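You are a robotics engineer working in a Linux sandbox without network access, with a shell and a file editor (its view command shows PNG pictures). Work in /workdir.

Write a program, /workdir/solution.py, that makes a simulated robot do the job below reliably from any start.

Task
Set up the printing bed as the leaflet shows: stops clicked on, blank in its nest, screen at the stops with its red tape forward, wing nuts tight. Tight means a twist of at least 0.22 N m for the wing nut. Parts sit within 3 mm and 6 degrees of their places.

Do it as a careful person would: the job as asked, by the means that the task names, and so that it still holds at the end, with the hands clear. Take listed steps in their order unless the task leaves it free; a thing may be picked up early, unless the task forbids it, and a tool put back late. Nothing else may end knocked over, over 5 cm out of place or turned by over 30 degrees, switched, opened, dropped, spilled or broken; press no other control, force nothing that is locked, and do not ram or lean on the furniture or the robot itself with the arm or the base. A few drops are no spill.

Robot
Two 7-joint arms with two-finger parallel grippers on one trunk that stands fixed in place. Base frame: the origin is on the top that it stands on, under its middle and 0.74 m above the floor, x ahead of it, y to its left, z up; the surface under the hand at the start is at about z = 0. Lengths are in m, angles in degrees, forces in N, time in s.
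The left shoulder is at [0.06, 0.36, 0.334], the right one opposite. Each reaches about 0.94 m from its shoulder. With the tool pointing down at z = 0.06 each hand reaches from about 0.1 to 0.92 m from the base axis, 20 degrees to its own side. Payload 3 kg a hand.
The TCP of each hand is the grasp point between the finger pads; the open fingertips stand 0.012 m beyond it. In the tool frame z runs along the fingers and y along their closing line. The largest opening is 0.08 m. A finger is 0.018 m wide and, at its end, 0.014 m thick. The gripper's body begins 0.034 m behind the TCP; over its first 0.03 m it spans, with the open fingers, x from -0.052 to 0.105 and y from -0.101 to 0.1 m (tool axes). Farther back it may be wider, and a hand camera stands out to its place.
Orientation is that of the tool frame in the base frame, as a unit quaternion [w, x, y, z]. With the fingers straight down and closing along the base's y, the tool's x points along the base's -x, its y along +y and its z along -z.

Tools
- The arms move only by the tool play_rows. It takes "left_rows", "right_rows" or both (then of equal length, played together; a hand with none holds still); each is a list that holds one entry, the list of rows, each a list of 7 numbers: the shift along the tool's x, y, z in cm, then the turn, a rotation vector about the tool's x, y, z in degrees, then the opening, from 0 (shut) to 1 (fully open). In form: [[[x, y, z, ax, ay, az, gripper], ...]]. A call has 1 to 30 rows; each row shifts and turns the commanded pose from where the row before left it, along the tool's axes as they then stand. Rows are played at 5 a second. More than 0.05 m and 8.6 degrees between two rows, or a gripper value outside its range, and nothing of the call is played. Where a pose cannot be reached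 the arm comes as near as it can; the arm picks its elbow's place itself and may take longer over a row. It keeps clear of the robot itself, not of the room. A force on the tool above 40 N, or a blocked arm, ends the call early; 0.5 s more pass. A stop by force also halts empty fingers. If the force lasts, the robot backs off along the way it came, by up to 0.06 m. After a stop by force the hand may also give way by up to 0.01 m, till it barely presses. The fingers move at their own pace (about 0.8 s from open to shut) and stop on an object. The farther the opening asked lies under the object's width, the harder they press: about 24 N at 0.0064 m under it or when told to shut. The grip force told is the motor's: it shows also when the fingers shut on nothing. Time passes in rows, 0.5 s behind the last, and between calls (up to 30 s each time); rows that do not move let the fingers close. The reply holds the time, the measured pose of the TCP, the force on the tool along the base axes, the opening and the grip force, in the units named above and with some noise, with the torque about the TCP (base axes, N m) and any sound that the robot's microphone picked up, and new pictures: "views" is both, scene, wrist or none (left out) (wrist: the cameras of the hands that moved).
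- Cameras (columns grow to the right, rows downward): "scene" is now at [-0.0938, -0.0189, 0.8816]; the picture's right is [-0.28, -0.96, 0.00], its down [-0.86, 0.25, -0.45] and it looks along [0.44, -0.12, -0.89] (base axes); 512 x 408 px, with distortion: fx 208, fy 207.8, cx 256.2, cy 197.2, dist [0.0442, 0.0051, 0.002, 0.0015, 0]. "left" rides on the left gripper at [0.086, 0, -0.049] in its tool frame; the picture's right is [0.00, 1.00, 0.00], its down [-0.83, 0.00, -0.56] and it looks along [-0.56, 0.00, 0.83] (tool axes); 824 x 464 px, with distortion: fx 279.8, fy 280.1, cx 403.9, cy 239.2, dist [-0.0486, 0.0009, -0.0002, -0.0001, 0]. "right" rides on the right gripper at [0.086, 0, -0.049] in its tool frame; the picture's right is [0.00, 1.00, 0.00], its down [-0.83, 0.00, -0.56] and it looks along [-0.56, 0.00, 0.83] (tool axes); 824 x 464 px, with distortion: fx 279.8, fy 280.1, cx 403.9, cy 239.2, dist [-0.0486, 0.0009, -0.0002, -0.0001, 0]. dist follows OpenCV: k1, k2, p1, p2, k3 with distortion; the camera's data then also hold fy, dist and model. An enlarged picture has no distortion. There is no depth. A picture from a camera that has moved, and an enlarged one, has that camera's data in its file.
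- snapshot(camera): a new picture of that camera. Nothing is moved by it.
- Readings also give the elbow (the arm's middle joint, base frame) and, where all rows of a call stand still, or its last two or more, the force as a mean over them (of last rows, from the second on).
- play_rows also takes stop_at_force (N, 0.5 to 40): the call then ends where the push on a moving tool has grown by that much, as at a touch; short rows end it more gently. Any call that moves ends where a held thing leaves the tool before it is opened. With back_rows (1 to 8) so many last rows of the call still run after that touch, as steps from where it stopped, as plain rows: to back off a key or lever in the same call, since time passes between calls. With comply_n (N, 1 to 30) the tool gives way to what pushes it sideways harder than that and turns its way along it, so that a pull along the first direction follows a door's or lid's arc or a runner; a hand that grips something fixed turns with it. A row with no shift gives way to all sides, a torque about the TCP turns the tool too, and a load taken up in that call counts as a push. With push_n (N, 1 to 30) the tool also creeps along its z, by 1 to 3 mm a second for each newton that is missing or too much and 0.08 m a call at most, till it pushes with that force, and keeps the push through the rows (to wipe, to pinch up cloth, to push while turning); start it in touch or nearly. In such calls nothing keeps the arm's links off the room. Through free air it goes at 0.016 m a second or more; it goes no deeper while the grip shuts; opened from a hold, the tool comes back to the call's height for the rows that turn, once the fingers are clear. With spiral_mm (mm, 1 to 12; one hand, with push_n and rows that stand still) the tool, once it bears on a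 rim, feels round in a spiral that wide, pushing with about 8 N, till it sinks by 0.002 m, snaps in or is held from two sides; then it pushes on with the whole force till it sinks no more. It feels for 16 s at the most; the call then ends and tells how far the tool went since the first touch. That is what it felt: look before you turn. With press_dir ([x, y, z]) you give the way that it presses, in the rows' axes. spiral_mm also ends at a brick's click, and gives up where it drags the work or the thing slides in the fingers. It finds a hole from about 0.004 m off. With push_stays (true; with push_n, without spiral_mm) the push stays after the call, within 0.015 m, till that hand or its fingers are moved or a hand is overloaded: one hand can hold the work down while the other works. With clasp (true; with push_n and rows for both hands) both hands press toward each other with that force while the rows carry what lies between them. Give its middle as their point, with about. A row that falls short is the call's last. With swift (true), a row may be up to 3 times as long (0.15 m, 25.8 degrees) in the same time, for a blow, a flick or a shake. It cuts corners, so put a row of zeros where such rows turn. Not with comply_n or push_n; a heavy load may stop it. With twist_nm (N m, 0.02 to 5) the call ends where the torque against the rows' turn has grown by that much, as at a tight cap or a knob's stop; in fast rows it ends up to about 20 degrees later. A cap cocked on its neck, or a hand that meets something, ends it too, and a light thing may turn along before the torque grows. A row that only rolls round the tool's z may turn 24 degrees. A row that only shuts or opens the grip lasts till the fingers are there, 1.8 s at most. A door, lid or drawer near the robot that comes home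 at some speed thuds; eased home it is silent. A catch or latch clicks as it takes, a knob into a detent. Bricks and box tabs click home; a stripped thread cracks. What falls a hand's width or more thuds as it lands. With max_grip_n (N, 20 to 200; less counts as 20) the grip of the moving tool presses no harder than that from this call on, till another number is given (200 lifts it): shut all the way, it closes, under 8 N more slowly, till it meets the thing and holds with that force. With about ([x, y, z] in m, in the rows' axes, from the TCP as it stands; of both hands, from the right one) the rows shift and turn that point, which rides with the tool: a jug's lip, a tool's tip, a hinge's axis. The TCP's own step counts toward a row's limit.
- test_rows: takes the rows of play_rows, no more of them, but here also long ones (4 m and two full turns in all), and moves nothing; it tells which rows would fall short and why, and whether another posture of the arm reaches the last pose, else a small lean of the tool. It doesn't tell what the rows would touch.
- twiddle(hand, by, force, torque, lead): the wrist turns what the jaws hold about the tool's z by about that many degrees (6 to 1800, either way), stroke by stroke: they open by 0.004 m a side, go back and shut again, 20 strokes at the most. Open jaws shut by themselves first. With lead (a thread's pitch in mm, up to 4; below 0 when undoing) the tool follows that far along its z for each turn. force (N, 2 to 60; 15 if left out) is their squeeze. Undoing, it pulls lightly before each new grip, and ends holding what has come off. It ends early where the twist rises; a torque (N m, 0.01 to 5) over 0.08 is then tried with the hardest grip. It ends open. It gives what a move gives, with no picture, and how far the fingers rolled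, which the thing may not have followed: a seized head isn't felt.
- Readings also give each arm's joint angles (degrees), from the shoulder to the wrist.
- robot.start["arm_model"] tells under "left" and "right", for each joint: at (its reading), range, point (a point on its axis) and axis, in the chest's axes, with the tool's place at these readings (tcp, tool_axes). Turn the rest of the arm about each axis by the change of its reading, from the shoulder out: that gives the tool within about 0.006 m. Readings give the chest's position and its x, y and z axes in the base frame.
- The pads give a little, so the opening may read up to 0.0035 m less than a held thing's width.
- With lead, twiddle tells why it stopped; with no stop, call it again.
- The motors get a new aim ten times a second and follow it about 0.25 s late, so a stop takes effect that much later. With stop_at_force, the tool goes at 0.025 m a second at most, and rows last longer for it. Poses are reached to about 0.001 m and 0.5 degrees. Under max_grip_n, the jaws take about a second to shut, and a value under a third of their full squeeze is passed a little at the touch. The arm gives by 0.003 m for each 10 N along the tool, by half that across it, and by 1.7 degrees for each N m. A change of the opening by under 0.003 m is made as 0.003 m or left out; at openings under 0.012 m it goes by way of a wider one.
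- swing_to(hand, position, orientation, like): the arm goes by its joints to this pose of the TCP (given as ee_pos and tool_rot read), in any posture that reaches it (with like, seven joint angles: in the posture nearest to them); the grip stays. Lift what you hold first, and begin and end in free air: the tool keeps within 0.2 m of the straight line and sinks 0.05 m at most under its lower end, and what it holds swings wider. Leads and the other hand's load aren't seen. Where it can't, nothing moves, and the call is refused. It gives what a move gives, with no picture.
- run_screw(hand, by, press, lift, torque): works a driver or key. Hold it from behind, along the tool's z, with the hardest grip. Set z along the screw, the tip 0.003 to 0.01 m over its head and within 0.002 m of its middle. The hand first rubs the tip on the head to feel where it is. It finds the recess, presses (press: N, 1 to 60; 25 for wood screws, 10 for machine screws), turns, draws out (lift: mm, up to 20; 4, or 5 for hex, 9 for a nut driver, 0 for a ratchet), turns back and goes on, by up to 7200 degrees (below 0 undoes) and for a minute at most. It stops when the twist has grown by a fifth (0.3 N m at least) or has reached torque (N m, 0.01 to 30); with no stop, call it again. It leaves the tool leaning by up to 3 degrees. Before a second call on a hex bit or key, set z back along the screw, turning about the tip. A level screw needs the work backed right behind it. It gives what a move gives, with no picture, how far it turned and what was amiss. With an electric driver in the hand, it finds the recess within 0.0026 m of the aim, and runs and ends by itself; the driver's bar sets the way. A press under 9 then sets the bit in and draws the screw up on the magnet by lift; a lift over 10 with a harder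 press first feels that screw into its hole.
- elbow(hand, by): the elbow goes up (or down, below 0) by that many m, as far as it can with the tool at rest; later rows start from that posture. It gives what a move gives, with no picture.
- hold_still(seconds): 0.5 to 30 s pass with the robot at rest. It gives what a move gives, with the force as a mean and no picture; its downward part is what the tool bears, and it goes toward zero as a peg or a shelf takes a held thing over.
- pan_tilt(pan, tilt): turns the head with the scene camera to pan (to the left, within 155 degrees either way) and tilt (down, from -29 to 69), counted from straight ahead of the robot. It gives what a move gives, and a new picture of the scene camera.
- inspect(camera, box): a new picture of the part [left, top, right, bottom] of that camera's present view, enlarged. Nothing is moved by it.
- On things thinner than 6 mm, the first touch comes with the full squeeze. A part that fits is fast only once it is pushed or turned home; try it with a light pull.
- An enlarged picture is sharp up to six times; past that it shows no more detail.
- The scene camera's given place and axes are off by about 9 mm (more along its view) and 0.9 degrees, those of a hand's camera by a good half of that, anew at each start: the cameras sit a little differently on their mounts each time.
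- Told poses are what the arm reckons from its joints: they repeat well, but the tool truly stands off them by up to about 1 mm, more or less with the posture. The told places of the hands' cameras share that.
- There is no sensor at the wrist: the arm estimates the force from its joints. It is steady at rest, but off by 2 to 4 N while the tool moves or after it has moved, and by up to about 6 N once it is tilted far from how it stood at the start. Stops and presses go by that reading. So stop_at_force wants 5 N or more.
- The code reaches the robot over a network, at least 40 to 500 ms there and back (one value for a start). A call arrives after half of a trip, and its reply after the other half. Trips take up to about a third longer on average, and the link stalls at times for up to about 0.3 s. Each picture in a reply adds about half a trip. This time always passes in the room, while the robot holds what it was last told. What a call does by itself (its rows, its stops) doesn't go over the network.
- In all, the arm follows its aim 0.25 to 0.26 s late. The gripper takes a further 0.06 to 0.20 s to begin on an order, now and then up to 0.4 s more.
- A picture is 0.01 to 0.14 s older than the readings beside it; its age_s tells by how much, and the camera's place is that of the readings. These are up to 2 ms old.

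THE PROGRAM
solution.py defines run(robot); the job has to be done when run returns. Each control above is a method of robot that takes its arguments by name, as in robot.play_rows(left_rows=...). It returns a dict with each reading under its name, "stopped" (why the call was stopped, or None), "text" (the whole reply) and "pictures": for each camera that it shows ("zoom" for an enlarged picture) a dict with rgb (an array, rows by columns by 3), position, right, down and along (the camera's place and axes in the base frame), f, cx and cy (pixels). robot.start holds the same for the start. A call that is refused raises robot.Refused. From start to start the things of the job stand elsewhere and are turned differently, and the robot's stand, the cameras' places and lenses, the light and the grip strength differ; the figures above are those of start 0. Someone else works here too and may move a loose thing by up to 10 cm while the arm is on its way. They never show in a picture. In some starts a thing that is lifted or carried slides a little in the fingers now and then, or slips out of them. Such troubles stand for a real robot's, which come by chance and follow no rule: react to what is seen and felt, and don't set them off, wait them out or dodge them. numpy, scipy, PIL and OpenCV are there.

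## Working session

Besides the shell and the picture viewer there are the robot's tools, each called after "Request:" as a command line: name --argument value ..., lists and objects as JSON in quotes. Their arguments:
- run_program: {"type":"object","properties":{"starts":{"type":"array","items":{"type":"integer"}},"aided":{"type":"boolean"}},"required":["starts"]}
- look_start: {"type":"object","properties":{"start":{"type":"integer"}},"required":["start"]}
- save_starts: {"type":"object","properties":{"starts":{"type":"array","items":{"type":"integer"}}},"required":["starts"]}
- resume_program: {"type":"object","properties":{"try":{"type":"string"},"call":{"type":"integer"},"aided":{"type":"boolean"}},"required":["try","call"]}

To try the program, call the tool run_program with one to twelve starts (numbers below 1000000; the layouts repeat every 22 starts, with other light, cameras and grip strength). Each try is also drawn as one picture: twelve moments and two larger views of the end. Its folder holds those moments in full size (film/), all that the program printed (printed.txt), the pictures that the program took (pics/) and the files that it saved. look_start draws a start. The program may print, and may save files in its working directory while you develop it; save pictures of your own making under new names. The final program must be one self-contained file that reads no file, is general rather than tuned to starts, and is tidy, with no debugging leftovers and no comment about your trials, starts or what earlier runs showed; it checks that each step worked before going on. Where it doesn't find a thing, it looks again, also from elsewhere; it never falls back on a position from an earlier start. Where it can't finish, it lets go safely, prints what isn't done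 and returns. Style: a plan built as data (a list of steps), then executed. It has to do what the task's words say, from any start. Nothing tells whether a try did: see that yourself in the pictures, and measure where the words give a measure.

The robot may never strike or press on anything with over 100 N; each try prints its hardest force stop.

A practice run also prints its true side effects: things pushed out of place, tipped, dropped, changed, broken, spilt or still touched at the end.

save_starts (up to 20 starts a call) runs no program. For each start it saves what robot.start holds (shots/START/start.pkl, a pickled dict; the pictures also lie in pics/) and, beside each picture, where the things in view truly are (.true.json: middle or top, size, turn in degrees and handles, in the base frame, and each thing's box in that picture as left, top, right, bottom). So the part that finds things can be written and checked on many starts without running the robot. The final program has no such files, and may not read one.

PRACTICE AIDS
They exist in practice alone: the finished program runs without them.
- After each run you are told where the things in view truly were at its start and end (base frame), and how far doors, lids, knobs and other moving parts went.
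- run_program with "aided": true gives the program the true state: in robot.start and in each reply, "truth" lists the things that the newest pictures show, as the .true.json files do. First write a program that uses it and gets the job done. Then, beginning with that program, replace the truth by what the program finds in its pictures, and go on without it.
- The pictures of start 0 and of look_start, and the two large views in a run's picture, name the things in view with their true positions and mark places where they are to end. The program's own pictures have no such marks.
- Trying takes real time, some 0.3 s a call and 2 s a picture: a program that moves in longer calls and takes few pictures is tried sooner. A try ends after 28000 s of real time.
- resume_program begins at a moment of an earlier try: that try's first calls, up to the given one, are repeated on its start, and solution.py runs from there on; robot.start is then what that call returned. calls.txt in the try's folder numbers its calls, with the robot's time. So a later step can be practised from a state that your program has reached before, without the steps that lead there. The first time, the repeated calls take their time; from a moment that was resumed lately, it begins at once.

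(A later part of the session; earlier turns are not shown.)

```bash
cd /workdir && ls runs/020_start0 | head -30; grep -v -E "swing|recognise|ways" runs/020_start1/trace.txt | cut -c1-200 | sed -n 20,150p
```

```text
calls.txt
film
film.png
o001_rec76.jpg
o002_rec93.jpg
o003_rec84.jpg
o004_rec70.jpg
o005_rec91.jpg
o006_rec88.jpg
o007_rec27.jpg
o008_rec67.jpg
o009_rec67.jpg
o010_rec88.jpg
o011_rec87.jpg
o012_pick.jpg
o013_held.jpg
o014_placed.jpg
o015_rec90.jpg
o016_pick.jpg
o017_held.jpg
o018_placed.jpg
o019_rec90.jpg
o020_pick.jpg
o021_held.jpg
o022_placed.jpg
o023_rec89.jpg
o024_pick.jpg
o025_held.jpg
o026_placed.jpg
o027_rec80.jpg
[ 112.6 #62]   shut 16.2 (381.4,100.2,19.4 y60.4 p0) F [-0.2 -0.7  0.2]
[ 114.8 #64]   held q0.91 w16.2 [0.25 0.02 0.22] [ 0.07 -0.14  0.  ] tilt -0.1
[ 114.8 #64] PLACE side stop
[ 119.6 #68]   held q0.94 w16.2 [-0.08  0.01  0.06] [0.04 0.03 0.01] tilt -0.1
[ 119.6 #69]   bed q0.76 n836 (343.5,-130.5,0.5 y-90.0) [0.82 0.03 0.52] [ 0.    0.   -0.33]
[ 122.5 #71]   held q0.92 w16.2 [ 0.08  0.   -0.07] [ 0.01 -0.06  0.  ] tilt -0.2
[ 122.5 #72]   bed q0.78 n1363 (343.2,-130.4,0.8 y-90.0) [-0.05 -0.31  0.78] [ 0.    0.   -0.01]
[ 127.5 #75]   lower True [-0.18 -0.27  1.31] [0.05 0.23 0.18] F [-0.7  0.   0.5]
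[ 131.9 #78]   shut 0.0 (343.5,-25.8,64.5 y0.1 p-0) F [-1.  -0.9 -2.2]
[ 134.1 #80]    heard: snap
[ 135.2 #81]   click heard: snap
[ 136.4 #84]   bed q0.76 n1250 (343.1,-130.4,1.0 y-90.0) [-0.01 -0.11  0.97] [ 0.    0.   -0.02]
[ 136.4 #84]   confirm q0.90 [ 0.35  0.13 -0.41] [ 0.14 -0.2  -0.  ] [('r stop', [436, 87, 10], 101, 0), ('r stop', [343, -26, 31], -112, 0), ('r stop', [464, 184, 10], -105, 0)]
[ 136.4 #84] >> done: side stop
[ 136.4 #84] TAKE left stop/0(466.6,182.6,0.0 y-0.0) q0.92 fit tool (466.6,182.6,19.5 y-30.0 p0)
[ 149.7 #90]   located stop/0(464.5,183.6,0.0 y-0.0) q0.89 [('r stop', [436, 87, 10], 101, 0), ('r stop', [343, -26, 31], -112, 0), ('r stop', [464, 184, 10], -105, 0)]
[ 152.2 #92]   located stop/0(464.0,183.7,0.0 y-0.0) q0.87 [('r stop', [436, 87, 10], 101, 0), ('r stop', [343, -26, 31], -112, 0), ('r stop', [464, 184, 10], -105, 0)]
[ 157.4 #95]   shut 16.5 (464.1,183.5,19.8 y-29.8 p0) F [-0.1 -0.7  2.5]
[ 159.6 #97]   held q0.98 w16.5 [ 0.48 -0.19  0.59] [ 0.06 -0.11 -0.01] tilt 0.2
[ 159.6 #97] PLACE first front stop
[ 163.9 #101]   held q0.97 w16.5 [ 0.1  -0.01 -0.03] [ 0.01  0.04 -0.  ] tilt 0.3
[ 163.9 #102]   bed q0.73 n746 (343.3,-128.7,0.3 y-89.5) [-1.68  0.24  0.29] [0.   0.   0.45]
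[ 166.8 #104]   held q0.98 w16.5 [-0.07 -0.03  0.04] [ 0.05 -0.   -0.  ] tilt 0.3
[ 166.8 #105]   bed q0.73 n1134 (343.1,-128.6,0.2 y-89.6) [-0.16 -0.22  0.18] [ 0.    0.   -0.05]
[ 172.1 #108]   lower True [-0.36 -0.42  1.02] [-0.19 -0.06 -0.11] F [ 2.5  0.9 -0.5]
[ 176.5 #111]   shut 0.0 (267.8,-69.5,64.7 y-89.5 p0) F [ 0.  -0.2  0.8]
[ 178.5 #113]    heard: snap
[ 179.6 #114]   click heard: snap
[ 180.8 #117]   bed q0.73 n1172 (343.0,-128.5,0.4 y-89.6) [-0.12 -0.06  0.36] [ 0.    0.   -0.04]
[ 180.8 #117]   confirm q0.95 [ 0.31  0.   -0.48] [-0.18 -0.22 -0.  ] [('r stop', [436, 87, 10], 101, 0), ('r stop', [343, -26, 31], -112, 0), ('r stop', [268, -70, 31], -164, 0)]
[ 180.8 #117] >> done: first front stop
[ 180.8 #117] TAKE left stop/0(438.4,86.1,0.0 y-0.0) q0.87 fit tool (438.4,86.1,19.5 y-60.0 p0)
[ 190.3 #122]   located stop/0(436.1,87.4,0.0 y-0.0) q0.92 [('r stop', [436, 87, 10], 101, 0), ('r stop', [343, -26, 31], -112, 0), ('r stop', [268, -70, 31], -164, 0)]
[ 192.9 #124]   located stop/0(436.2,87.9,0.0 y-0.0) q0.89 [('r stop', [436, 87, 10], 101, 0), ('r stop', [343, -26, 31], -112, 0), ('r stop', [268, -70, 31], -164, 0)]
[ 198.1 #127]   shut 16.2 (436.9,88.4,19.7 y-60.0 p0) F [-0.3 -0.2  1.5]
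[ 200.0 #129]   held q0.96 w16.2 [0.35 0.29 0.53] [ 0.23 -0.18  0.01] tilt -0.0
[ 200.0 #129] PLACE second front stop
[ 204.4 #133]   held q0.96 w16.2 [-0.03  0.02  0.03] [0.05 0.04 0.01] tilt 0.0
[ 204.4 #134]   bed q0.80 n638 (342.1,-128.5,0.3 y-89.6) [ 0.01 -0.9   0.26] [ 0.    0.   -0.01]
[ 207.3 #136]   held q0.93 w16.2 [-0.01  0.    0.01] [-0.07 -0.05 -0.01] tilt -0.0
[ 207.3 #137]   bed q0.79 n1204 (342.2,-128.3,-0.1 y-89.6) [-0.17  0.08 -0.05] [0.   0.   0.07]
[ 212.5 #140]   lower True [-0.15 -0.41  1.58] [-0.06 -0.42 -0.17] F [-0.6 -5.   2.1]
[ 217.0 #143]   shut 0.0 (268.1,-188.5,65.1 y-89.8 p0) F [0.8 0.  1. ]
[ 219.3 #145]    heard: snap
[ 220.3 #146]   click heard: snap
[ 221.6 #149]   bed q0.81 n1181 (342.0,-128.5,0.1 y-89.6) [ 0.14 -0.19  0.11] [ 0.    0.   -0.04]
[ 221.6 #149]   confirm q0.95 [ 0.17 -0.01 -0.26] [-0.26 -0.    0.  ] [('r stop', [268, -190, 31], 69, 0), ('r stop', [343, -25, 31], -112, 0), ('r stop', [268, -70, 31], -164, 0)]
[ 221.6 #149] >> done: second front stop
[ 221.6 #149] TAKE right blank/0(253.1,136.2,12.0 y104.2) q0.91 fit tool (253.1,136.2,24.5 y104.2 p0)
[ 233.6 #155]   located blank/0(251.8,136.5,12.0 y104.2) q0.82 [(' blank', [251, 137, 15], -76, 0)]
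[ 236.0 #157]   located blank/0(251.7,136.3,12.0 y104.2) q0.93 [(' blank', [251, 137, 15], -76, 0)]
[ 241.0 #160]   shut 53.9 (251.9,136.5,24.2 y104.1 p0) F [ 0.1 -0.1  0.5]
[ 243.1 #162]   held q0.84 w53.9 [-0.46 -0.29  0.26] [ 0.14 -0.11 -0.06] tilt -0.0
[ 243.1 #162] PLACE blank
[ 247.5 #166]   held q0.91 w53.9 [-0.03 -0.07 -0.02] [-0.14 -0.03  0.03] tilt -0.1
[ 247.5 #167]   bed q0.73 n519 (343.4,-130.5,-0.2 y-90.0) [ 2.05  1.37 -0.19] [ 0.    0.   -0.36]
[ 250.3 #169]   held q0.94 w53.9 [0.06 0.   0.03] [-0.   -0.01 -0.01] tilt -0.1
[ 250.3 #170]   bed q0.60 n1342 (343.5,-130.5,-0.3 y-90.0) [ 0.02  0.1  -0.25] [ 0.    0.   -0.05]
[ 255.0 #173]   lower True [0.61 0.19 0.08] [-0.07 -0.08 -0.01] F [-0.2  0.8  3.9]
[ 256.2 #174]   stopped play_rows stopped in row 1 (right hand): the force on the tool passed its limit at 40 N (the readings are from after the stop); the commande
[ 257.6 #177]   bed q0.74 n1642 (343.7,-130.4,-0.2 y-90.0) [-0.13  0.17 -0.2 ] [ 0.    0.   -0.01]
[ 257.6 #177]   confirm q0.96 [0.24 0.   0.28] [-0.07  0.04 -0.04] [(' blank', [343, -130, 24], -90, 0)]
[ 257.6 #177] >> done: blank
[ 257.6 #177] TAKE right screen/0(439.8,-440.5,0.0 y-121.5) q0.70 fit tool (391.1,-412.9,17.4 y58.5 p-15)
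[ 265.6 #182]   located screen/0(438.7,-439.8,0.0 y-121.4) q0.79 [('screen', [438, -440, 10], -121, 0)]
[ 268.2 #184]   located screen/0(438.5,-440.2,0.0 y-121.3) q0.72 [('screen', [438, -440, 10], -121, 0)]
[ 273.7 #187]   shut 17.7 (389.6,-411.9,17.7 y58.8 p-15) F [-0.3  1.4 -0.9]
[ 275.7 #189]   held q0.73 w17.7 [-0.22  0.23  0.25] [ 0.23 -0.42  0.04] tilt -0.2
[ 275.7 #189] PLACE screen
[ 280.5 #193]   held q0.71 w17.7 [-0.01  0.   -0.04] [-0.03 -0.05 -0.03] tilt -0.3
[ 280.5 #194]   bed q0.98 n64 (344.1,-130.9,0.0 y-90.2) [0.48 0.48 0.01] [ 0.    0.   -0.14]
[ 283.6 #196]   held q0.72 w17.7 [-0.    0.02  0.1 ] [0.05 0.01 0.01] tilt -0.3
[ 283.6 #197]   bed q0.92 n296 (343.6,-130.6,0.0 y-90.0) [-0.23 -0.57  0.03] [0.   0.   0.15]
[ 291.7 #203]   lower True [ 0.09  0.03 -0.22] [-0.34  0.17 -0.01] F [-0.2 -1.8 -1. ]
[ 294.7 #207]   bed q0.68 n1028 (343.7,-130.5,0.3 y-90.0) [-0.17  0.09  0.31] [ 0.    0.   -0.01]
[ 294.7 #207]   confirm q0.79 [-0.05  0.74 -0.74] [0.08 0.15 0.02] [('screen', [344, -130, 38], -90, 0)]
[ 294.7 #207] >> done: screen
[ 294.7 #207] TAKE right strap/0(378.4,177.1,0.0 y130.5) q0.67 fit tool (378.4,177.1,14.0 y40.5 p0)
[ 303.5 #212]   located strap/0(377.5,177.6,0.0 y130.4) q0.87 [(' strap', [376, 178, 5], 131, 0), (' strap', [282, 255, 5], -22, 0)]
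[ 305.8 #214]   located strap/0(377.0,177.5,0.0 y130.5) q0.76 [(' strap', [376, 178, 5], 131, 0), (' strap', [282, 255, 5], -22, 0)]
[ 311.2 #217]   shut 23.5 (377.4,177.6,14.1 y40.5 p0) F [0.3 0.6 1.5]
[ 313.3 #219]   held q0.92 w23.5 [-0.54 -0.27  0.94] [-0.28 -0.17  0.12] tilt -0.1
[ 313.3 #219] PLACE first strap
[ 320.4 #223]   held q0.93 w23.5 [ 0.22  0.06 -0.2 ] [-0.05  0.09 -0.18] tilt -0.0
[ 320.4 #224]   bed q0.69 n767 (344.0,-130.7,-0.4 y-90.1) [ 0.25  0.38 -0.38] [ 0.    0.   -0.03]
[ 323.1 #226]   held q0.92 w23.5 [-0.09  0.02  0.03] [-0.05 -0.02  0.  ] tilt -0.0
[ 323.1 #227]   bed q0.55 n1726 (343.4,-130.4,-0.4 y-89.9) [-0.28 -0.64 -0.38] [0.   0.   0.13]
[ 328.3 #230]   stopped play_rows stopped in row 1 (right hand): the force on the tool changed by as much as was asked; the commanded pose now lies on the row's lin
[ 331.1 #232]   stopped play_rows stopped in row 3 (right hand): the force on the tool changed by as much as was asked; the commanded pose now lies on the row's lin
[ 331.1 #232]   lower False [-0.05  0.09  7.81] [ 0.08  0.27 -0.37] F [ 0.6  0.5 -1.3]
[ 332.2 #234]   held q0.91 w23.5 [0.   0.01 0.01] [0.07 0.02 0.01] tilt -0.0
[ 332.2 #235]   bed q0.56 n1698 (343.7,-130.6,-0.4 y-89.9) [ 0.13  0.25 -0.4 ] [ 0.  0. -0.]
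[ 337.0 #238]   stopped play_rows stopped in row 1 (right hand): the force on the tool changed by as much as was asked; the commanded pose now lies on the row's lin
[ 339.9 #240]   stopped play_rows stopped in row 3 (right hand): the force on the tool changed by as much as was asked; the commanded pose now lies on the row's lin
[ 339.9 #240]   lower False [ 0.05 -0.22  8.23] [ 0.33  0.11 -0.27] F [-1.   1.  -1.1]
[ 340.9 #242]   held q0.90 w23.5 [ 0.03 -0.   -0.03] [ 0.01 -0.07  0.02] tilt -0.1
[ 340.9 #243]   bed q0.58 n1638 (343.7,-130.6,-0.3 y-89.9) [-0.    0.09 -0.35] [ 0.    0.   -0.02]
[ 347.4 #246]   stopped play_rows stopped in row 3 (right hand): the force on the tool changed by as much as was asked; the commanded pose now lies on the row's lin
[ 349.5 #248]   lower True [ 0.14 -0.43  0.3 ] [ 0.15  0.01 -0.26] F [-5.5 -2.6  6.2]
[ 353.2 #252]   bed q0.50 n1656 (343.2,-130.6,0.1 y-90.1) [ 0.08 -0.54  0.13] [ 0.    0.   -0.15]
[ 353.2 #252]   confirm q0.79 [ 0.23  0.06 -0.45] [-0.49  0.24 -0.39] [(' strap', [422, -70, 53], -90, 0), (' strap', [282, 255, 5], -22, 0)]
[ 353.2 #252] >> done: first strap
[ 353.2 #252] TAKE right strap/0(283.6,254.0,0.0 y-22.3) q0.61 fit tool (283.6,254.0,14.0 y-112.3 p0)
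[ 360.8 #257]   located strap/0(282.4,254.2,0.0 y-22.6) q0.79 [(' strap', [422, -70, 53], -90, 0), (' strap', [282, 255, 5], -22, 0)]
[ 363.2 #259]   located strap/0(282.2,254.6,0.0 y-22.0) q0.62 [(' strap', [422, -70, 53], -90, 0), (' strap', [282, 255, 5], -22, 0)]
[ 368.4 #262]   shut 23.5 (281.8,254.3,13.7 y-112.3 p-0) F [-0.5  0.2 -0.2]
[ 370.3 #264]   held q0.91 w23.5 [-0.54  0.12  0.92] [-0.32 -0.26  0.5 ] tilt -0.2
[ 370.3 #264] PLACE second strap
[ 375.4 #268]   held q0.95 w23.5 [ 0.11  0.01 -0.16] [-0.08  0.02 -0.12] tilt -0.2
[ 375.4 #269]   bed q0.69 n778 (343.9,-130.9,-0.5 y-90.1) [ 0.24  0.69 -0.45] [0. 0. 0.]
[ 378.3 #271]   held q0.93 w23.5 [-0.05  0.02  0.02] [ 0.03 -0.01 -0.07] tilt -0.2
[ 378.3 #272]   bed q0.55 n1554 (343.7,-130.8,-0.6 y-90.2) [-0.08 -0.24 -0.63] [ 0.    0.   -0.11]
[ 383.3 #275]   stopped play_rows stopped in row 1 (right hand): the force on the tool changed by as much as was asked; the commanded pose now lies on the row's lin
[ 386.4 #277]   stopped play_rows stopped in row 3 (right hand): the force on the tool changed by as much as was asked; the commanded pose now lies on the row's lin
[ 386.4 #277]   lower True [-0.32 -0.52  1.25] [ 0.04 -0.05 -0.22] F [-4.   1.8  0. ]
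[ 389.6 #281]   bed q0.47 n1649 (343.1,-130.8,-0.5 y-90.1) [ 0.04 -0.56 -0.48] [0.   0.   0.13]
[ 389.6 #281]   confirm q0.76 [-0.11  0.01 -0.27] [-0.69  0.14 -0.71] [(' strap', [422, -70, 53], -90, 0), (' strap', [421, -190, 53], -91, 0)]
[ 389.6 #281] >> done: second strap
[ 389.6 #281] TAKE left wing nut/1(264.6,-373.6,0.0 y-0.0) q0.55 right tool (265.5,-373.6,16.3 y180.0 p27)
[ 404.7 #287]   located wing nut/1(263.5,-371.7,0.0 y-0.7) q0.54 [('ng nut', [263, -373, 8], 89, 90), ('ng nut', [230, -504, 8], -34, 90)]
[ 408.1 #289]   located wing nut/1(264.3,-371.8,0.0 y-0.3) q0.57 [('ng nut', [263, -373, 8], 89, 90), ('ng nut', [230, -504, 8], -34, 90)]
[ 413.4 #292]   shut 35.1 (264.9,-371.4,16.8 y-179.8 p27) F [ 0.1 -0.9  1.6]
[ 415.4 #294]   held q0.76 w35.1 [-2.34 -0.63  2.22] [-0.15 -0.16  1.32] tilt -0.3
[ 415.4 #294] PUT DOWN
[ 428.9 #300]   held q0.68 w35.1 [-0.11 -0.01 -0.01] [-0.04  1.53 -0.56] tilt 1.2
[ 435.3 #304]  put wing nut/0(401.3,256.6,0.0 y119.5) q0.00 [('ng nut', [403, 255, 11], -151, 0), ('ng nut', [230, -504, 8], -34, 90)]
[ 435.3 #304] TAKE right wing nut/0(401.3,256.6,0.0 y119.5) q0.00 fit tool (401.3,256.6,15.5 y29.5 p0)
[ 443.1 #311] TROUBLE the wing nut is not where it was [('ng bed', [355, -130, 37], -90, 0), (' blank', [343, -130, 24], -90, 0), ('screen', [344, -130, 38], -90, 0), (' strap', [422, -70, 53], -90, 0
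[ 443.1 #311] >> first wing nut: the wing nut is not where it was
[ 443.1 #311] TAKE right wing nut/0(404.7,254.0,0.0 y118.6) q0.66 fit tool (404.7,254.0,15.5 y28.6 p0)
[ 450.9 #315]   located wing nut/0(404.5,254.0,0.0 y119.0) q0.61 [('ng nut', [403, 255, 11], -151, 0)]
```

```bash
cd /workdir && cat /tmp/all.txt | head -60 | cut -c1-260; cat runs/020_start0/calls.txt | head -5
```

```text
== 0 [0.4846, 0.0167, 0.33] [0.4648, -0.3297, 0.2648] [-16.0, 63.1] [-0.0, 0.0001, 0.3341]
   clamp strap [0.163, -0.073, 0.005] [0.024, 0.06, 0.01] -144.0 0
   clamp strap [0.477, 0.141, 0.005] [0.024, 0.06, 0.01] -77.0 0
   printing bed [0.355, -0.13, 0.037] [0.28, 0.21, 0.074] -90.0 0
   printing leaflet [0.655, -0.19, 0.133] [0.42, 0.193, 0.265] -88.0 0
   printing screen [0.423, -0.454, 0.01] [0.19, 0.13, 0.02] -95.0 0
   register stop [0.221, 0.015, 0.01] [0.018, 0.018, 0.02] -12.0 0
   register stop [0.355, 0.099, 0.01] [0.018, 0.018, 0.02] 99.0 0
   register stop [0.482, 0.203, 0.01] [0.018, 0.018, 0.02] -82.0 0
   sign blank [0.248, 0.138, 0.015] [0.12, 0.055, 0.005] -63.0 0
   wing nut [0.202, -0.206, 0.008] [0.036, 0.015, 0.021] -52.0 90
   wing nut [0.298, -0.373, 0.008] [0.036, 0.015, 0.021] 17.0 90
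== 1 [0.5525, 0.0051, 0.3473] [0.4778, -0.4521, 0.3371] [-14.9, 62.0] [-0.0, -0.0001, 0.3341]
   clamp strap [0.282, 0.255, 0.005] [0.024, 0.06, 0.01] -22.0 0
   clamp strap [0.376, 0.178, 0.005] [0.024, 0.06, 0.01] 131.0 0
   printing bed [0.355, -0.13, 0.037] [0.28, 0.21, 0.074] -90.0 0
   printing leaflet [0.642, -0.017, 0.133] [0.42, 0.193, 0.265] -80.0 0
   printing screen [0.438, -0.44, 0.01] [0.19, 0.13, 0.02] -121.0 0
   register stop [0.381, 0.1, 0.01] [0.018, 0.018, 0.02] -50.0 0
   register stop [0.436, 0.087, 0.01] [0.018, 0.018, 0.02] 101.0 0
   register stop [0.464, 0.184, 0.01] [0.018, 0.018, 0.02] -105.0 0
   sign blank [0.251, 0.137, 0.015] [0.12, 0.055, 0.005] -76.0 0
   wing nut [0.263, -0.373, 0.008] [0.036, 0.015, 0.021] 89.0 90
== 2 [0.5244, 0.0186, 0.3044] [0.4372, -0.3002, 0.3421] [-13.3, 61.5] [-0.0001, 0.0, 0.3341]
   clamp strap [0.44, 0.137, 0.005] [0.024, 0.06, 0.01] 17.0 0
   clamp strap [0.526, 0.092, 0.005] [0.024, 0.06, 0.01] -33.0 0
   printing bed [0.334, -0.082, 0.037] [0.28, 0.21, 0.074] 10.0 0
   printing leaflet [0.679, -0.08, 0.133] [0.42, 0.193, 0.265] -90.0 0
   printing screen [0.394, -0.406, 0.01] [0.19, 0.13, 0.02] 83.0 0
   register stop [0.364, 0.082, 0.01] [0.018, 0.018, 0.02] -88.0 0
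   register stop [0.373, 0.125, 0.01] [0.018, 0.018, 0.02] -72.0 0
   register stop [0.5, 0.262, 0.01] [0.018, 0.018, 0.02] 144.0 0
   sign blank [0.257, 0.128, 0.015] [0.12, 0.055, 0.005] -115.0 0
   wing nut [0.183, -0.356, 0.008] [0.036, 0.015, 0.021] -7.0 90
   wing nut [0.258, -0.298, 0.008] [0.036, 0.015, 0.021] 109.0 90
== 3 [0.5574, 0.0533, 0.2614] [0.3965, -0.43, 0.289] [-10.5, 64.6] [-0.0001, -0.0001, 0.334]
   clamp strap [0.132, -0.036, 0.005] [0.024, 0.06, 0.01] 149.0 0
   clamp strap [0.506, 0.07, 0.005] [0.024, 0.06, 0.01] 84.0 0
   printing bed [0.355, -0.13, 0.037] [0.28, 0.21, 0.074] -90.0 0
   printing leaflet [0.681, -0.096, 0.133] [0.42, 0.193, 0.265] -90.0 0
   printing screen [0.44, -0.422, 0.01] [0.19, 0.13, 0.02] -177.0 0
   register stop [0.274, 0.049, 0.01] [0.018, 0.018, 0.02] -151.0 0
   register stop [0.32, 0.07, 0.01] [0.018, 0.018, 0.02] 177.0 0
   register stop [0.442, 0.107, 0.01] [0.018, 0.018, 0.02] 165.0 0
   sign blank [0.283, 0.164, 0.015] [0.12, 0.055, 0.005] -88.0 0
   wing nut [0.226, -0.49, 0.008] [0.036, 0.015, 0.021] 141.0 90
   wing nut [0.296, -0.363, 0.008] [0.036, 0.015, 0.021] -3.0 90
== 4 [0.5989, 0.0205, 0.3318] [0.4396, -0.5039, 0.3357] [-14.8, 64.9] [-0.0, 0.0, 0.334]
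   clamp strap [0.101, 0.059, 0.005] [0.024, 0.06, 0.01] 28.0 0
   clamp strap [0.519, 0.058, 0.005] [0.024, 0.06, 0.01] -173.0 0
   printing bed [0.361, -0.112, 0.037] [0.28, 0.21, 0.074] 86.0 0
   printing leaflet [0.677, -0.127, 0.133] [0.42, 0.193, 0.265] -90.0 0
   printing screen [0.455, -0.428, 0.01] [0.19, 0.13, 0.02] -82.0 0
   register stop [0.343, 0.065, 0.01] [0.018, 0.018, 0.02] 165.0 0
   register stop [0.349, 0.105, 0.01] [0.018, 0.018, 0.02] -38.0 0
   register stop [0.455, 0.108, 0.01] [0.018, 0.018, 0.02] 148.0 0
   sign blank [0.268, 0.155, 0.015] [0.12, 0.055, 0.005] -105.0 0
   wing nut [0.316, -0.339, 0.008] [0.036, 0.015, 0.021] 100.0 90
== 5 [0.4388, 0.5086, 0.3202] [0.5346, 0.1065, 0.2721] [33.4, 56.2] [0.0001, -0.0002, 0.3341]
   clamp strap [0.42, 0.775, 0.005] [0.024, 0.06, 0.01] 80.0 0
1 2.4 s swing_to
2 5.0 s swing_to
3 5.1 s snapshot
4 10.4 s swing_to
5 11.5 s hold_still
```

```bash
cd /workdir && grep -h -E "lower|PLACE|TROUBLE" runs/020_start[0-5]/trace.txt | cut -c1-120; grep -h "first wing" -A75 runs/020_start4/trace.txt | grep -E "nut q|turn|shut|stopped|bed q" | cut -c1-170 | head -70
```

```text
[ 104.0 #65] PLACE side stop
[ 115.2 #76]   lower True [0.04 0.   1.65] [-0.04 -0.12 -0.16] F [-0.1 -2.1  0.8]
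[ 144.2 #98] PLACE first front stop
[ 154.2 #109]   lower True [-0.16  0.19  2.52] [-0.19 -0.19  0.4 ] F [-1.1 -2.5  1.7]
[ 177.6 #130] PLACE second front stop
[ 189.2 #142]   lower True [0.35 0.13 1.6 ] [ 0.15 -0.31 -0.11] F [-0.1 -0.1  2.1]
[ 219.6 #168] PLACE blank
[ 229.1 #179]   lower True [ 0.5  -0.05  0.06] [-0.    0.02 -0.27] F [ 1.1 -3.   0.7]
[ 247.2 #195] PLACE screen
[ 262.0 #210]   lower True [ 0.16 -0.11 -0.07] [ 0.18 -0.19 -0.11] F [-1.1 -2.8 -0.1]
[ 281.8 #226] PLACE first strap
[ 294.3 #238]   lower True [-0.43  0.29 -0.07] [-0.    0.06  0.48] F [-0.8 -2.1  1.7]
[ 316.8 #255] PLACE second strap
[ 331.4 #268]   lower True [0.07 0.64 0.21] [ 0.02  0.03 -0.03] F [ 4.  -1.   4.4]
[ 386.6 #306] PLACE first wing nut
[ 402.5 #319]   lower True [0.47 0.08 8.1 ] [  0.15  -0.12 -49.93] F [-0.7 -2.1 -0.5]
[ 574.0 #449] TROUBLE the right hand was held up [('ng bed', [355, -131, 37], -90, 0), (' blank', [344, -130, 24], -90, 
[ 669.5 #519] TROUBLE the wing nut is not where it was [('ng bed', [355, -131, 37], -90, 0), (' blank', [344, -130, 24],
[ 676.5 #523] TROUBLE the wing nut lies otherwise than it seemed [('ng bed', [355, -131, 37], -90, 0), (' blank', [344, 
[ 690.4 #534] PLACE second wing nut
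[ 706.6 #550]   lower True [-0.63 -0.21  8.56] [  0.07   0.55 -49.93] F [ 4.5 -3.8  2. ]
[ 114.8 #64] PLACE side stop
[ 127.5 #75]   lower True [-0.18 -0.27  1.31] [0.05 0.23 0.18] F [-0.7  0.   0.5]
[ 159.6 #97] PLACE first front stop
[ 172.1 #108]   lower True [-0.36 -0.42  1.02] [-0.19 -0.06 -0.11] F [ 2.5  0.9 -0.5]
[ 200.0 #129] PLACE second front stop
[ 212.5 #140]   lower True [-0.15 -0.41  1.58] [-0.06 -0.42 -0.17] F [-0.6 -5.   2.1]
[ 243.1 #162] PLACE blank
[ 255.0 #173]   lower True [0.61 0.19 0.08] [-0.07 -0.08 -0.01] F [-0.2  0.8  3.9]
[ 275.7 #189] PLACE screen
[ 291.7 #203]   lower True [ 0.09  0.03 -0.22] [-0.34  0.17 -0.01] F [-0.2 -1.8 -1. ]
[ 313.3 #219] PLACE first strap
[ 331.1 #232]   lower False [-0.05  0.09  7.81] [ 0.08  0.27 -0.37] F [ 0.6  0.5 -1.3]
[ 339.9 #240]   lower False [ 0.05 -0.22  8.23] [ 0.33  0.11 -0.27] F [-1.   1.  -1.1]
[ 349.5 #248]   lower True [ 0.14 -0.43  0.3 ] [ 0.15  0.01 -0.26] F [-5.5 -2.6  6.2]
[ 370.3 #264] PLACE second strap
[ 386.4 #277]   lower True [-0.32 -0.52  1.25] [ 0.04 -0.05 -0.22] F [-4.   1.8  0. ]
[ 443.1 #311] TROUBLE the wing nut is not where it was [('ng bed', [355, -130, 37], -90, 0), (' blank', [343, -130, 24],
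[ 461.2 #322] PLACE first wing nut
[ 479.5 #336]   lower True [0.15 0.55 6.73] [ -0.15   0.1  -46.9 ] F [ 1.1  0.4 -1.6]
[ 743.7 #515] PLACE second wing nut
[ 758.8 #528]   lower False [-0.28 -0.15 16.93] [ 0.11 -0.06 -0.2 ] F [ 0.9  1.2 -0.2]
[ 770.9 #538]   lower True [0.11 0.82 7.52] [  0.07  -0.03 -49.93] F [-4.5  0.5  2.3]
[  94.8 #65] PLACE side stop
[ 104.8 #77]   lower True [-0.22  0.2   1.75] [0.17 0.12 0.13] F [0.1 4.4 1.9]
[ 126.7 #98] PLACE first front stop
[ 137.3 #111]   lower False [-0.16  0.41 12.85] [-0.    0.15  0.1 ] F [0.9 0.3 0. ]
[ 143.2 #119]   lower True [-0.55 -0.36  2.03] [ 0.39  0.12 -0.18] F [ 1.3 -0.9 -1.1]
[ 164.2 #140] PLACE second front stop
[ 173.3 #151]   lower True [0.14 0.22 2.15] [-0.11 -0.03  0.18] F [0.2 0.1 3.8]
[ 199.2 #176] PLACE blank
[ 208.3 #188]   lower True [ 0.54  0.45 -0.21] [-0.04 -0.36 -0.19] F [ 1.9 -1.1  3.8]
[ 224.7 #204] PLACE screen
[ 236.4 #218]   lower True [-0.69  0.17  0.01] [ 0.36 -0.09  0.1 ] F [ 1.5 -0.4  2.6]
[ 255.5 #235] PLACE first strap
[ 267.1 #248]   lower True [-0.24 -0.04  0.68] [-0.09 -0.1   0.19] F [1.3 0.1 1.6]
[ 282.4 #264] PLACE second strap
[ 291.5 #275]   lower True [-0.16  0.93 -0.56] [-0.05  0.16  0.  ] F [-1.1  0.5  1.5]
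[ 300.2 #286] TROUBLE the wing nut is not where it was [('ng bed', [334, -82, 37], 10, 0), (' blank', [336, -93, 24], -1
[ 340.3 #318] PLACE first wing nut
[ 352.1 #331]   lower True [-0.14  0.53  7.92] [ -0.24   0.48 -49.76] F [0.9 4.8 2.2]
[ 525.4 #495] TROUBLE the wing nut is not on its stud [('ng bed', [331, -84, 37], 5, 0), (' blank', [333, -96, 24], -175
[ 525.4 #495] TROUBLE no hand can take the wing nut where it lies [('ng bed', [331, -84, 37], 5, 0), (' blank', [333, -9
[ 542.3 #507] TROUBLE the left hand would fall short [('ng bed', [331, -84, 37], 5, 0), (' blank', [333, -96, 24], -175,
[ 543.5 #509] TROUBLE the left hand would fall short [('ng bed', [331, -84, 37], 5, 0), (' blank', [333, -96, 24], -175,
[ 544.8 #511] TROUBLE the left hand would fall short [('ng bed', [331, -84, 37], 5, 0), (' blank', [333, -96, 24], -175,
[ 546.0 #513] TROUBLE the left hand would fall short [('ng bed', [331, -84, 37], 5, 0), (' blank', [333, -96, 24], -175,
[ 547.4 #515] TROUBLE the left hand would fall short [('ng bed', [331, -84, 37], 5, 0), (' blank', [333, -96, 24], -175,
[ 548.7 #517] TROUBLE the left hand would fall short [('ng bed', [331, -84, 37], 5, 0), (' blank', [333, -96, 24], -175,
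[ 550.0 #519] TROUBLE the left hand would fall short [('ng bed', [331, -84, 37], 5, 0), (' blank', [333, -96, 24], -175,
[ 551.4 #521] TROUBLE the left hand would fall short [('ng bed', [331, -84, 37], 5, 0), (' blank', [333, -96, 24], -175,
[ 552.7 #523] TROUBLE the left hand would fall short [('ng bed', [331, -84, 37], 5, 0), (' blank', [333, -96, 24], -175,
[ 554.0 #525] TROUBLE the left hand would fall short [('ng bed', [331, -84, 37], 5, 0), (' blank', [333, -96, 24], -175,
[ 555.2 #527] TROUBLE the left hand would fall short [('ng bed', [331, -84, 37], 5, 0), (' blank', [333, -96, 24], -175,
[ 556.5 #529] TROUBLE the left hand would fall short [('ng bed', [331, -84, 37], 5, 0), (' blank', [333, -96, 24], -175,
[ 557.7 #531] TROUBLE the left hand would fall short [('ng bed', [331, -84, 37], 5, 0), (' blank', [333, -96, 24], -175,
[ 559.1 #533] TROUBLE the left hand would fall short [('ng bed', [331, -84, 37], 5, 0), (' blank', [333, -96, 24], -175,
[ 560.4 #535] TROUBLE the left hand would fall short [('ng bed', [331, -84, 37], 5, 0), (' blank', [333, -96, 24], -175,
[ 561.8 #537] TROUBLE the left hand would fall short [('ng bed', [331, -84, 37], 5, 0), (' blank', [333, -96, 24], -175,
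[ 563.0 #539] TROUBLE the left hand would fall short [('ng bed', [331, -84, 37], 5, 0), (' blank', [333, -96, 24], -175,
[ 564.3 #541] TROUBLE the left hand would fall short [('ng bed', [331, -84, 37], 5, 0), (' blank', [333, -96, 24], -175,
[ 565.7 #543] TROUBLE the left hand would fall short [('ng bed', [331, -84, 37], 5, 0), (' blank', [333, -96, 24], -175,
[ 567.1 #545] TROUBLE the left hand would fall short [('ng bed', [331, -84, 37], 5, 0), (' blank', [333, -96, 24], -175,
[ 568.5 #547] TROUBLE the left hand would fall short [('ng bed', [331, -84, 37], 5, 0), (' blank', [333, -96, 24], -175,
[ 569.7 #549] TROUBLE the left hand would fall short [('ng bed', [331, -84, 37], 5, 0), (' blank', [333, -96, 24], -175,
[ 571.1 #551] TROUBLE the left hand would fall short [('ng bed', [331, -84, 37], 5, 0), (' blank', [333, -96, 24], -175,
[ 127.0 #64] PLACE side stop
[ 144.1 #78]   lower True [-0.    0.02  1.45] [-0.   -0.22 -0.31] F [-2.2 -1.4  1.6]
[ 181.8 #103] PLACE first front stop
[ 195.7 #114]   lower True [-0.62  0.28  1.19] [-0.17  0.07  0.19] F [ 0.9 -0.3  1.4]
[ 205.2 #123] TROUBLE no hand can take the stop where it lies [('ng bed', [355, -130, 37], -90, 0), (' blank', [283, 164
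[ 237.2 #141] PLACE second front stop
[ 254.5 #154]   lower True [0.21 0.41 4.37] [ 0.06  0.24 -0.22] F [-0.8 -0.5  1.3]
[ 287.6 #176] PLACE blank
[ 304.5 #189]   lower True [0.26 0.48 0.16] [0.25 0.02 0.04] F [ 0.1 -1.1  1.5]
[ 326.7 #205] PLACE screen
[ 347.2 #221]   lower True [ 0.49 -0.16  0.06] [-0.07 -0.11 -0.05] F [-1.4 -1.4  2.9]
[ 373.9 #238] PLACE first strap
[ 394.1 #251]   lower True [0.23 0.24 0.54] [ 0.08 -0.08  0.07] F [-0.7 -1.5  6.3]
[ 423.2 #268] PLACE second strap
[ 440.1 #279]   lower True [-0.29  0.41  0.33] [-0.07  0.06 -0.09] F [ 1.4 -0.6  3. ]
[ 541.6 #336] TROUBLE the wing nut is not where it was [('ng bed', [355, -130, 37], -90, 0), (' blank', [343, -130, 24],
[ 564.3 #348] PLACE first wing nut
[ 584.9 #361]   lower True [0.16 0.34 7.2 ] [  0.12  -0.14 -49.71] F [-0.2  0.7  1. ]
[ 870.3 #540] PLACE second wing nut
[ 893.9 #557]   lower True [0.1  0.57 6.57] [  0.17   0.01 -48.18] F [-1.1  1.1 -1.1]
[ 111.7 #65] PLACE side stop
[ 124.8 #78]   lower False [ 0.05  0.01 13.33] [ 0.03  0.03 -0.21] F [0.  0.3 2.8]
[ 132.1 #86]   lower False [-0.07  0.58 13.17] [ 0.06 -0.04  0.04] F [ 0.7  0.3 -0.6]
[ 139.7 #94]   lower False [-0.19  0.49  7.09] [-0.05  0.3   0.03] F [-0.8  3.2  0.6]
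[ 139.7 #94] TROUBLE the stop does not go in [('ng bed', [361, -112, 37], 86, 0), (' blank', [268, 155, 15], -105, 0), (
[ 139.7 #94] PLACE side stop
[ 153.4 #108]   lower False [-0.11  0.38 13.01] [ 0.05 -0.09 -0.07] F [1.1 1.9 0.8]
[ 162.9 #119]   lower False [ 0.03 -0.17 13.81] [ 0.27 -0.18 -0.03] F [ 0.1  0.5 -0.5]
[ 170.2 #127]   lower False [-0.55  0.19 13.63] [-0.09  0.27 -0.07] F [-1.2  2.  -0.3]
[ 170.2 #127] TROUBLE the stop does not go in [('ng bed', [361, -112, 37], 86, 0), (' blank', [268, 155, 15], -105, 0), 
[ 207.5 #149] PLACE side stop
[ 222.2 #162]   lower True [ 0.4  -0.08  1.57] [-0.11  0.   -0.32] F [-0.4  2.8  0.1]
[ 251.1 #184] PLACE first front stop
[ 261.7 #195]   lower True [ 0.34 -0.26  1.69] [ 0.07 -0.22 -0.11] F [-0.4  0.1  2.7]
[ 285.8 #216] PLACE second front stop
[ 296.5 #227]   lower True [ 0.04 -0.6   2.64] [ 0.37 -0.17 -0.35] F [2.1 0.8 4. ]
[ 321.1 #248] PLACE blank
[ 331.7 #259]   lower True [-0.2   0.3   0.25] [-0.07  0.28 -0.2 ] F [-1.9 -2.5  6.4]
[ 351.6 #275] PLACE screen
[ 367.0 #289]   lower True [ 0.78  0.35 -0.2 ] [-0.1  -0.15 -0.27] F [-0.1 -0.2  3.6]
[ 377.9 #300] TROUBLE the strap is not where it was [('ng bed', [361, -112, 37], 86, 0), (' blank', [373, -113, 24], -94
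[ 424.1 #332] PLACE first strap
[ 437.0 #344]   lower True [-0.02  0.08 -0.47] [-0.09  0.01  0.06] F [ 1.6 -3.9  0.8]
[ 489.8 #381] PLACE second strap
[ 505.1 #394]   lower True [ 0.3  -0.44  0.05] [-0.05  0.04  0.09] F [ 0.6 -4.1  6.9]
[ 521.0 #406] TROUBLE the wing nut is not where it was [('ng bed', [361, -112, 37], 86, 0), (' blank', [373, -113, 24], 
[ 572.5 #439] PLACE first wing nut
[ 587.1 #452]   lower False [-0.38  0.11 16.82] [-0.18 -0.01 -0.  ] F [-0.5  1.1  1. ]
[ 595.2 #460]   lower False [-0.31  0.12 16.95] [ 0.11 -0.22 -0.17] F [-1.4  1.6  1.7]
[ 604.6 #469]   lower False [-0.55  0.28 16.69] [  0.1    0.18 -18.59] F [-1.2 -1.2  0.9]
[ 604.6 #469] TROUBLE the wing nut does not go in [('ng bed', [361, -112, 37], 86, 0), (' blank', [373, -113, 24], -94, 
[ 604.6 #469] PLACE first wing nut
[ 619.9 #483]   lower True [ 0.37 -0.8   7.98] [  0.02   0.17 -50.35] F [3.6 3.6 0.6]
[ 841.3 #662] TROUBLE the left arm finds no way there [('ng bed', [360, -114, 37], 86, 0), (' blank', [371, -114, 24], -
[ 847.7 #668] TROUBLE the wing nut is not where it was [('ng bed', [360, -114, 37], 86, 0), (' blank', [371, -114, 24], 
[ 856.0 #671] TROUBLE the left arm finds no way there [('ng bed', [360, -114, 37], 86, 0), (' blank', [371, -114, 24], -
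[ 936.5 #724] TROUBLE the wing nut is not where it was [('ng bed', [360, -114, 37], 86, 0), (' blank', [371, -114, 24], 
[ 955.0 #735] TROUBLE the wing nut sits badly in the fingers [('ng bed', [360, -114, 37], 86, 0), (' blank', [371, -114,
[ 975.8 #749] TROUBLE the wing nut lies otherwise than it seemed [('ng bed', [360, -114, 37], 86, 0), (' blank', [371, -
[ 990.5 #760] PLACE second wing nut
[1008.5 #776]   lower False [ 0.   -0.39 17.23] [-0.11  0.09 -0.12] F [0.  1.1 0.6]
[1016.9 #784]   lower False [ 0.36  0.   16.99] [-0.16 -0.12  0.06] F [0.2 0.3 2.9]
[1025.2 #792]   lower False [-0.47 -0.04 16.85] [ 0.05 -0.16  0.06] F [-1.3 -1.9  1.2]
[1025.2 #792] TROUBLE the wing nut does not go in [('ng bed', [360, -114, 37], 86, 0), (' blank', [371, -114, 24], -94, 
[1025.2 #792] PLACE second wing nut
[1042.5 #807]   lower True [ 0.56 -0.13  7.56] [  0.09  -0.28 -49.84] F [ 1.3 -9.5 -0.2]
[  82.6 #46] PLACE side stop
[  96.3 #59]   lower True [-0.22 -0.2   2.12] [ 0.1  -0.04  0.21] F [-3.3 -1.6  2.4]
[ 121.3 #80] PLACE first front stop
[ 131.6 #91]   lower True [-0.2  -0.24  1.37] [ 0.04 -0.09 -0.15] F [-1.3 -1.2  5.9]
[ 154.8 #112] PLACE second front stop
[ 170.9 #128]   lower False [-0.48 -0.47 10.4 ] [-0.12 -0.25 -0.18] F [-0.5  0.4 -0.2]
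[ 180.7 #139]   lower False [0.05 0.04 9.79] [ 0.22  0.02 -0.01] F [ 0.8 -0.1 -0.7]
[ 191.8 #150]   lower False [ 0.34 -0.08  5.36] [ 0.1   0.04 -0.  ] F [-2.1 -0.6 -1.5]
[ 191.8 #150] TROUBLE the stop does not go in [('ng bed', [325, 493, 37], 166, 0), (' blank', [303, 774, 15], -101, 0), 
[ 191.8 #150] PLACE second front stop
[ 196.2 #154] TROUBLE the left arm finds no way up [('ng bed', [260, 578, 176], 127, 75), (' blank', [303, 774, 15], -10
[ 204.2 #157] TROUBLE the left arm finds no way up [('ng bed', [277, 569, 295], 132, 76), (' blank', [303, 774, 15], -10
[ 215.3 #161] TROUBLE the left arm finds no way up [('ng bed', [269, 738, 233], 108, 83), (' blank', [331, 853, 10], -11
[ 224.0 #165] TROUBLE the left arm finds no way up [('ng bed', [263, 748, 352], 109, 81), (' blank', [331, 853, 10], -11
[ 231.4 #169] TROUBLE the left arm finds no way up [('ng bed', [262, 748, 472], 108, 81), (' blank', [331, 853, 10], -11
[ 239.2 #173] TROUBLE the left arm finds no way up [('ng bed', [260, 749, 592], 108, 80), (' blank', [331, 853, 10], -11
[ 254.3 #178] TROUBLE the left arm finds no way there [('ng bed', [310, 796, 100], 74, 101), (' blank', [247, 899, 3], -
[ 264.5 #182] TROUBLE something lies on the chosen place [('ng bed', [168, 836, 23], 73, 168), (' blank', [195, 937, 3],
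[ 280.4 #189] TROUBLE the stop has slipped out of the fingers [('ng bed', [168, 836, 23], 73, 168), (' blank', [195, 937
[ 536.4 #415]   shut 35.2 (317.6,-339.8,15.6 y-168.9 p27) F [ 0.8 -1.1  2.6]
[ 570.7 #437]   shut 14.0 (523.7,229.7,15.4 y-59.9 p-0) F [-1.3 -0.3  0.2]
[ 577.1 #444]   bed q0.61 n795 (371.2,-113.3,-0.6 y86.9) [-0.4   3.48 -0.59] [ 0.   0.  -0.3]
[ 579.8 #447]   bed q0.49 n1801 (371.7,-114.3,-1.5 y86.9) [-0.98 -0.54 -1.47] [ 0.    0.   -0.01]
[ 584.8 #450]   stopped play_rows stopped in row 1 (left hand): the force on the tool changed by as much as was asked; the commanded pose now lies on the row's line
[ 587.1 #452]   stopped play_rows stopped in row 1 (left hand): the force on the tool changed by as much as was asked; the commanded pose now lies on the row's line
[ 588.1 #455]   bed q0.49 n1795 (371.4,-114.1,-1.2 y86.9) [ 0.11  0.31 -1.23] [0.   0.   0.01]
[ 593.1 #458]   stopped play_rows stopped in row 1 (left hand): the force on the tool changed by as much as was asked; the commanded pose now lies on the row's line
[ 595.2 #460]   stopped play_rows stopped in row 1 (left hand): the force on the tool changed by as much as was asked; the commanded pose now lies on the row's line
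[ 596.1 #463]   bed q0.50 n1824 (371.4,-114.1,-1.2 y86.9) [ 0.04 -0.   -1.21] [0.   0.   0.01]
[ 602.4 #467]   stopped play_rows stopped in row 4 (left hand): the force on the tool changed by as much as was asked; the commanded pose now lies on the row's line
[ 604.6 #469]   stopped play_rows stopped in row 2 (left hand): the force on the tool changed by as much as was asked; the commanded pose now lies on the row's line
[ 609.3 #475]   bed q0.61 n858 (371.5,-112.6,-0.7 y86.9) [ 1.53 -0.02 -0.7 ] [ 0.    0.   -0.01]
[ 612.0 #478]   bed q0.52 n1880 (371.6,-113.4,-0.8 y86.9) [-0.78 -0.15 -0.8 ] [ 0.    0.   -0.02]
[ 629.8 #489]   bed q0.64 n914 (371.3,-113.8,-0.4 y86.8) [-0.46  0.36 -0.38] [ 0.    0.   -0.08]
[ 632.0 #491]   nut q0.60 (-59.2,77.5,64.0 y-18.8) lag 2 [ 70  25  -3 122   2  34   5] [('ng nut', [291, -168, 74], 157, 0)]
[ 638.6 #494]   shut 14.0 (291.0,-168.2,81.4 y158.1 p-0) F [0.6 1.5 1.9]
[ 639.7 #495]   turn 38 False False 38 w 14.0 F [-0.7  2.3 -0.6]
[ 643.8 #498]   nut q0.73 (-59.3,77.5,63.3 y-57.1) lag 0 [ 73  28  -6 121   6  31   3] [('ng nut', [291, -168, 74], 119, 0)]
[ 647.0 #501]   shut 14.0 (291.1,-168.0,81.1 y-60.7 p-0) F [-0.4  0.3 -0.8]
[ 649.5 #502]   turn 180 False False 180 w 14.0 F [ 0.6 -0.2  2.3]
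[ 653.6 #505]   nut q0.74 (-59.6,77.5,62.9 y122.9) lag 0 [ 72  28  -6 121   5  31   3] [('ng nut', [291, -168, 74], -61, 0)]
[ 656.8 #508]   shut 14.0 (291.3,-168.9,80.1 y-60.5 p-0) F [2.7 2.1 0.9]
[ 659.4 #509]   turn 180 False False 180 w 14.0 F [ 0.2  4.1 -1. ]
[ 663.8 #512]   nut q0.77 (-59.4,77.5,62.4 y-57.6) lag 0 [ 72  28  -5 121   6  31   3] [('ng nut', [291, -168, 73], 119, 0)]
[ 667.1 #515]   shut 14.0 (290.9,-168.4,79.5 y-61.2 p-0) F [-0.3  2.2  0.8]
[ 670.1 #516]   turn 179 False False 179 w 14.0 F [0.  0.1 0.4]
[ 674.1 #519]   nut q0.77 (-59.7,77.5,61.8 y123.3) lag 0 [ 72  28  -5 121   4  30   4] [('ng nut', [291, -168, 73], -60, 0)]
[ 677.5 #522]   shut 14.0 (291.0,-168.3,78.8 y-60.3 p-0) F [ 1.7  0.3 -0.4]
[ 680.1 #523]   turn 180 False False 180 w 14.0 F [0.7 3.4 0. ]
[ 684.4 #526]   nut q0.76 (-59.5,77.5,61.2 y-57.2) lag 0 [ 71  29  -4 121   4  31   4] [('ng nut', [291, -168, 72], 119, 0)]
[ 687.8 #529]   shut 14.0 (290.6,-168.0,78.5 y-60.6 p0) F [ 1.1  0.9 -0.7]
[ 690.3 #530]   turn 180 False False 180 w 14.0 F [ 3.  -0.5  0.1]
[ 695.2 #533]   nut q0.76 (-59.6,77.6,60.8 y123.1) lag 0 [ 72  28  -5 121   5  30   3] [('ng nut', [291, -168, 72], -61, 0)]
[ 698.5 #536]   shut 14.0 (291.0,-169.4,77.6 y-60.7 p-0) F [ 3.7  0.  -0.4]
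[ 701.0 #537]   turn 180 False False 180 w 14.0 F [-0.3  6.5  4.1]
[ 705.5 #540]   nut q0.77 (-59.5,78.0,60.4 y-57.5) lag 0 [ 72  29  -5 121   4  31   4] [('ng nut', [290, -168, 71], 119, 0)]
[ 708.8 #543]   shut 14.0 (290.6,-169.1,77.7 y-61.1 p0) F [-2.5  0.8 -0.7]
[ 711.3 #544]   turn 179 False False 180 w 14.0 F [2.2 1.6 2.1]
[ 715.4 #547]   nut q0.78 (-60.1,78.2,60.1 y122.9) lag 0 [ 72  29  -5 121   5  31   3] [('ng nut', [291, -168, 71], -61, 0)]
[ 719.7 #550]   shut 14.0 (290.8,-169.4,77.1 y-60.7 p0) F [ 4.6 -0.1 -0.2]
[ 722.2 #551]   turn 180 False False 180 w 14.0 F [1.2 5.1 1.3]
[ 727.5 #554]   nut q0.78 (-59.7,78.1,59.2 y-57.1) lag 0 [ 70  29  -3 121   3  30   5] [('ng nut', [290, -169, 70], 119, 0)]
[ 730.8 #557]   shut 14.0 (290.2,-169.0,76.2 y-60.7 p0) F [ 2.5  1.4 -0.1]
[ 744.9 #572]   turn 180 True False 180 w 14.0 F [-0.1  3.5  0.1]
[ 749.0 #575]   nut q0.76 (-59.9,78.3,58.9 y123.4) lag 0 [ 70  28  -3 121   3  30   5] [('ng nut', [290, -169, 70], -60, 0)]
[ 752.4 #578]   shut 14.0 (290.5,-169.4,75.3 y-60.0 p-0) F [ 0.6  0.3 -1.1]
[ 766.5 #593]   turn 180 True False 180 w 14.0 F [-2.5  3.7  1.2]
[ 771.0 #596]   nut q0.74 (-60.2,78.4,58.1 y-56.5) lag 0 [ 69  29  -2 121   2  30   5] [('ng nut', [290, -169, 69], 120, 0)]
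[ 774.3 #599]   shut 14.0 (290.0,-169.3,75.3 y-60.0 p-0) F [-0.9 -1.1 -2.2]
[ 788.6 #614]   turn 180 True False 180 w 14.0 F [-0.7  3.3  0.4]
[ 792.7 #617]   nut q0.74 (-60.3,78.6,57.7 y123.6) lag 0 [ 70  29  -4 121   4  31   4] [('ng nut', [290, -169, 69], -60, 0)]
[ 795.9 #620]   shut 14.0 (290.2,-169.7,74.9 y-60.1 p-0) F [2.3 0.7 0.1]
[ 810.0 #635]   turn 180 True False 180 w 13.2 F [-0.8  5.7  0.2]
[ 814.1 #638]   nut q0.66 (-60.4,78.8,57.6 y-34.7) lag 22 [ 71  29  -4 121   3  31   4] [('ng nut', [290, -169, 68], 142, 0)]
[ 818.0 #641]   shut 14.0 (289.7,-168.8,74.7 y-38.5 p-0) F [-1.4  1.1  0.5]
[ 829.5 #653]   turn 202 True True 141 w 16.4 F [-0.6 -1.1 -1.6]
[ 831.4 #655]   nut q0.60 (-60.2,77.9,57.2 y-140.8) lag 35 [  46   31   20  121  -20   32 -100] [('ng nut', [290, -169, 68], 36, 0)]
[ 833.4 #658]   bed q0.55 n1544 (371.1,-114.0,-0.9 y86.7) [-0.25  0.18 -0.94] [ 0.    0.   -0.08]
[ 869.3 #680]   shut 35.2 (221.6,-387.3,16.8 y31.8 p-30) F [0.4 1.4 0.3]
[ 884.6 #690]   stopped play_rows stopped in row 2 (left hand): the force on the tool changed by as much as was asked; the commanded pose now lies on the row's line
[ 902.9 #702]   shut 34.0 (476.6,127.1,16.7 y122.6 p-38) F [0.4 0.2 5.9]
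[ 953.2 #733]   shut 13.2 (539.7,-428.1,15.6 y172.7 p0) F [0.3 0.1 1.5]
```

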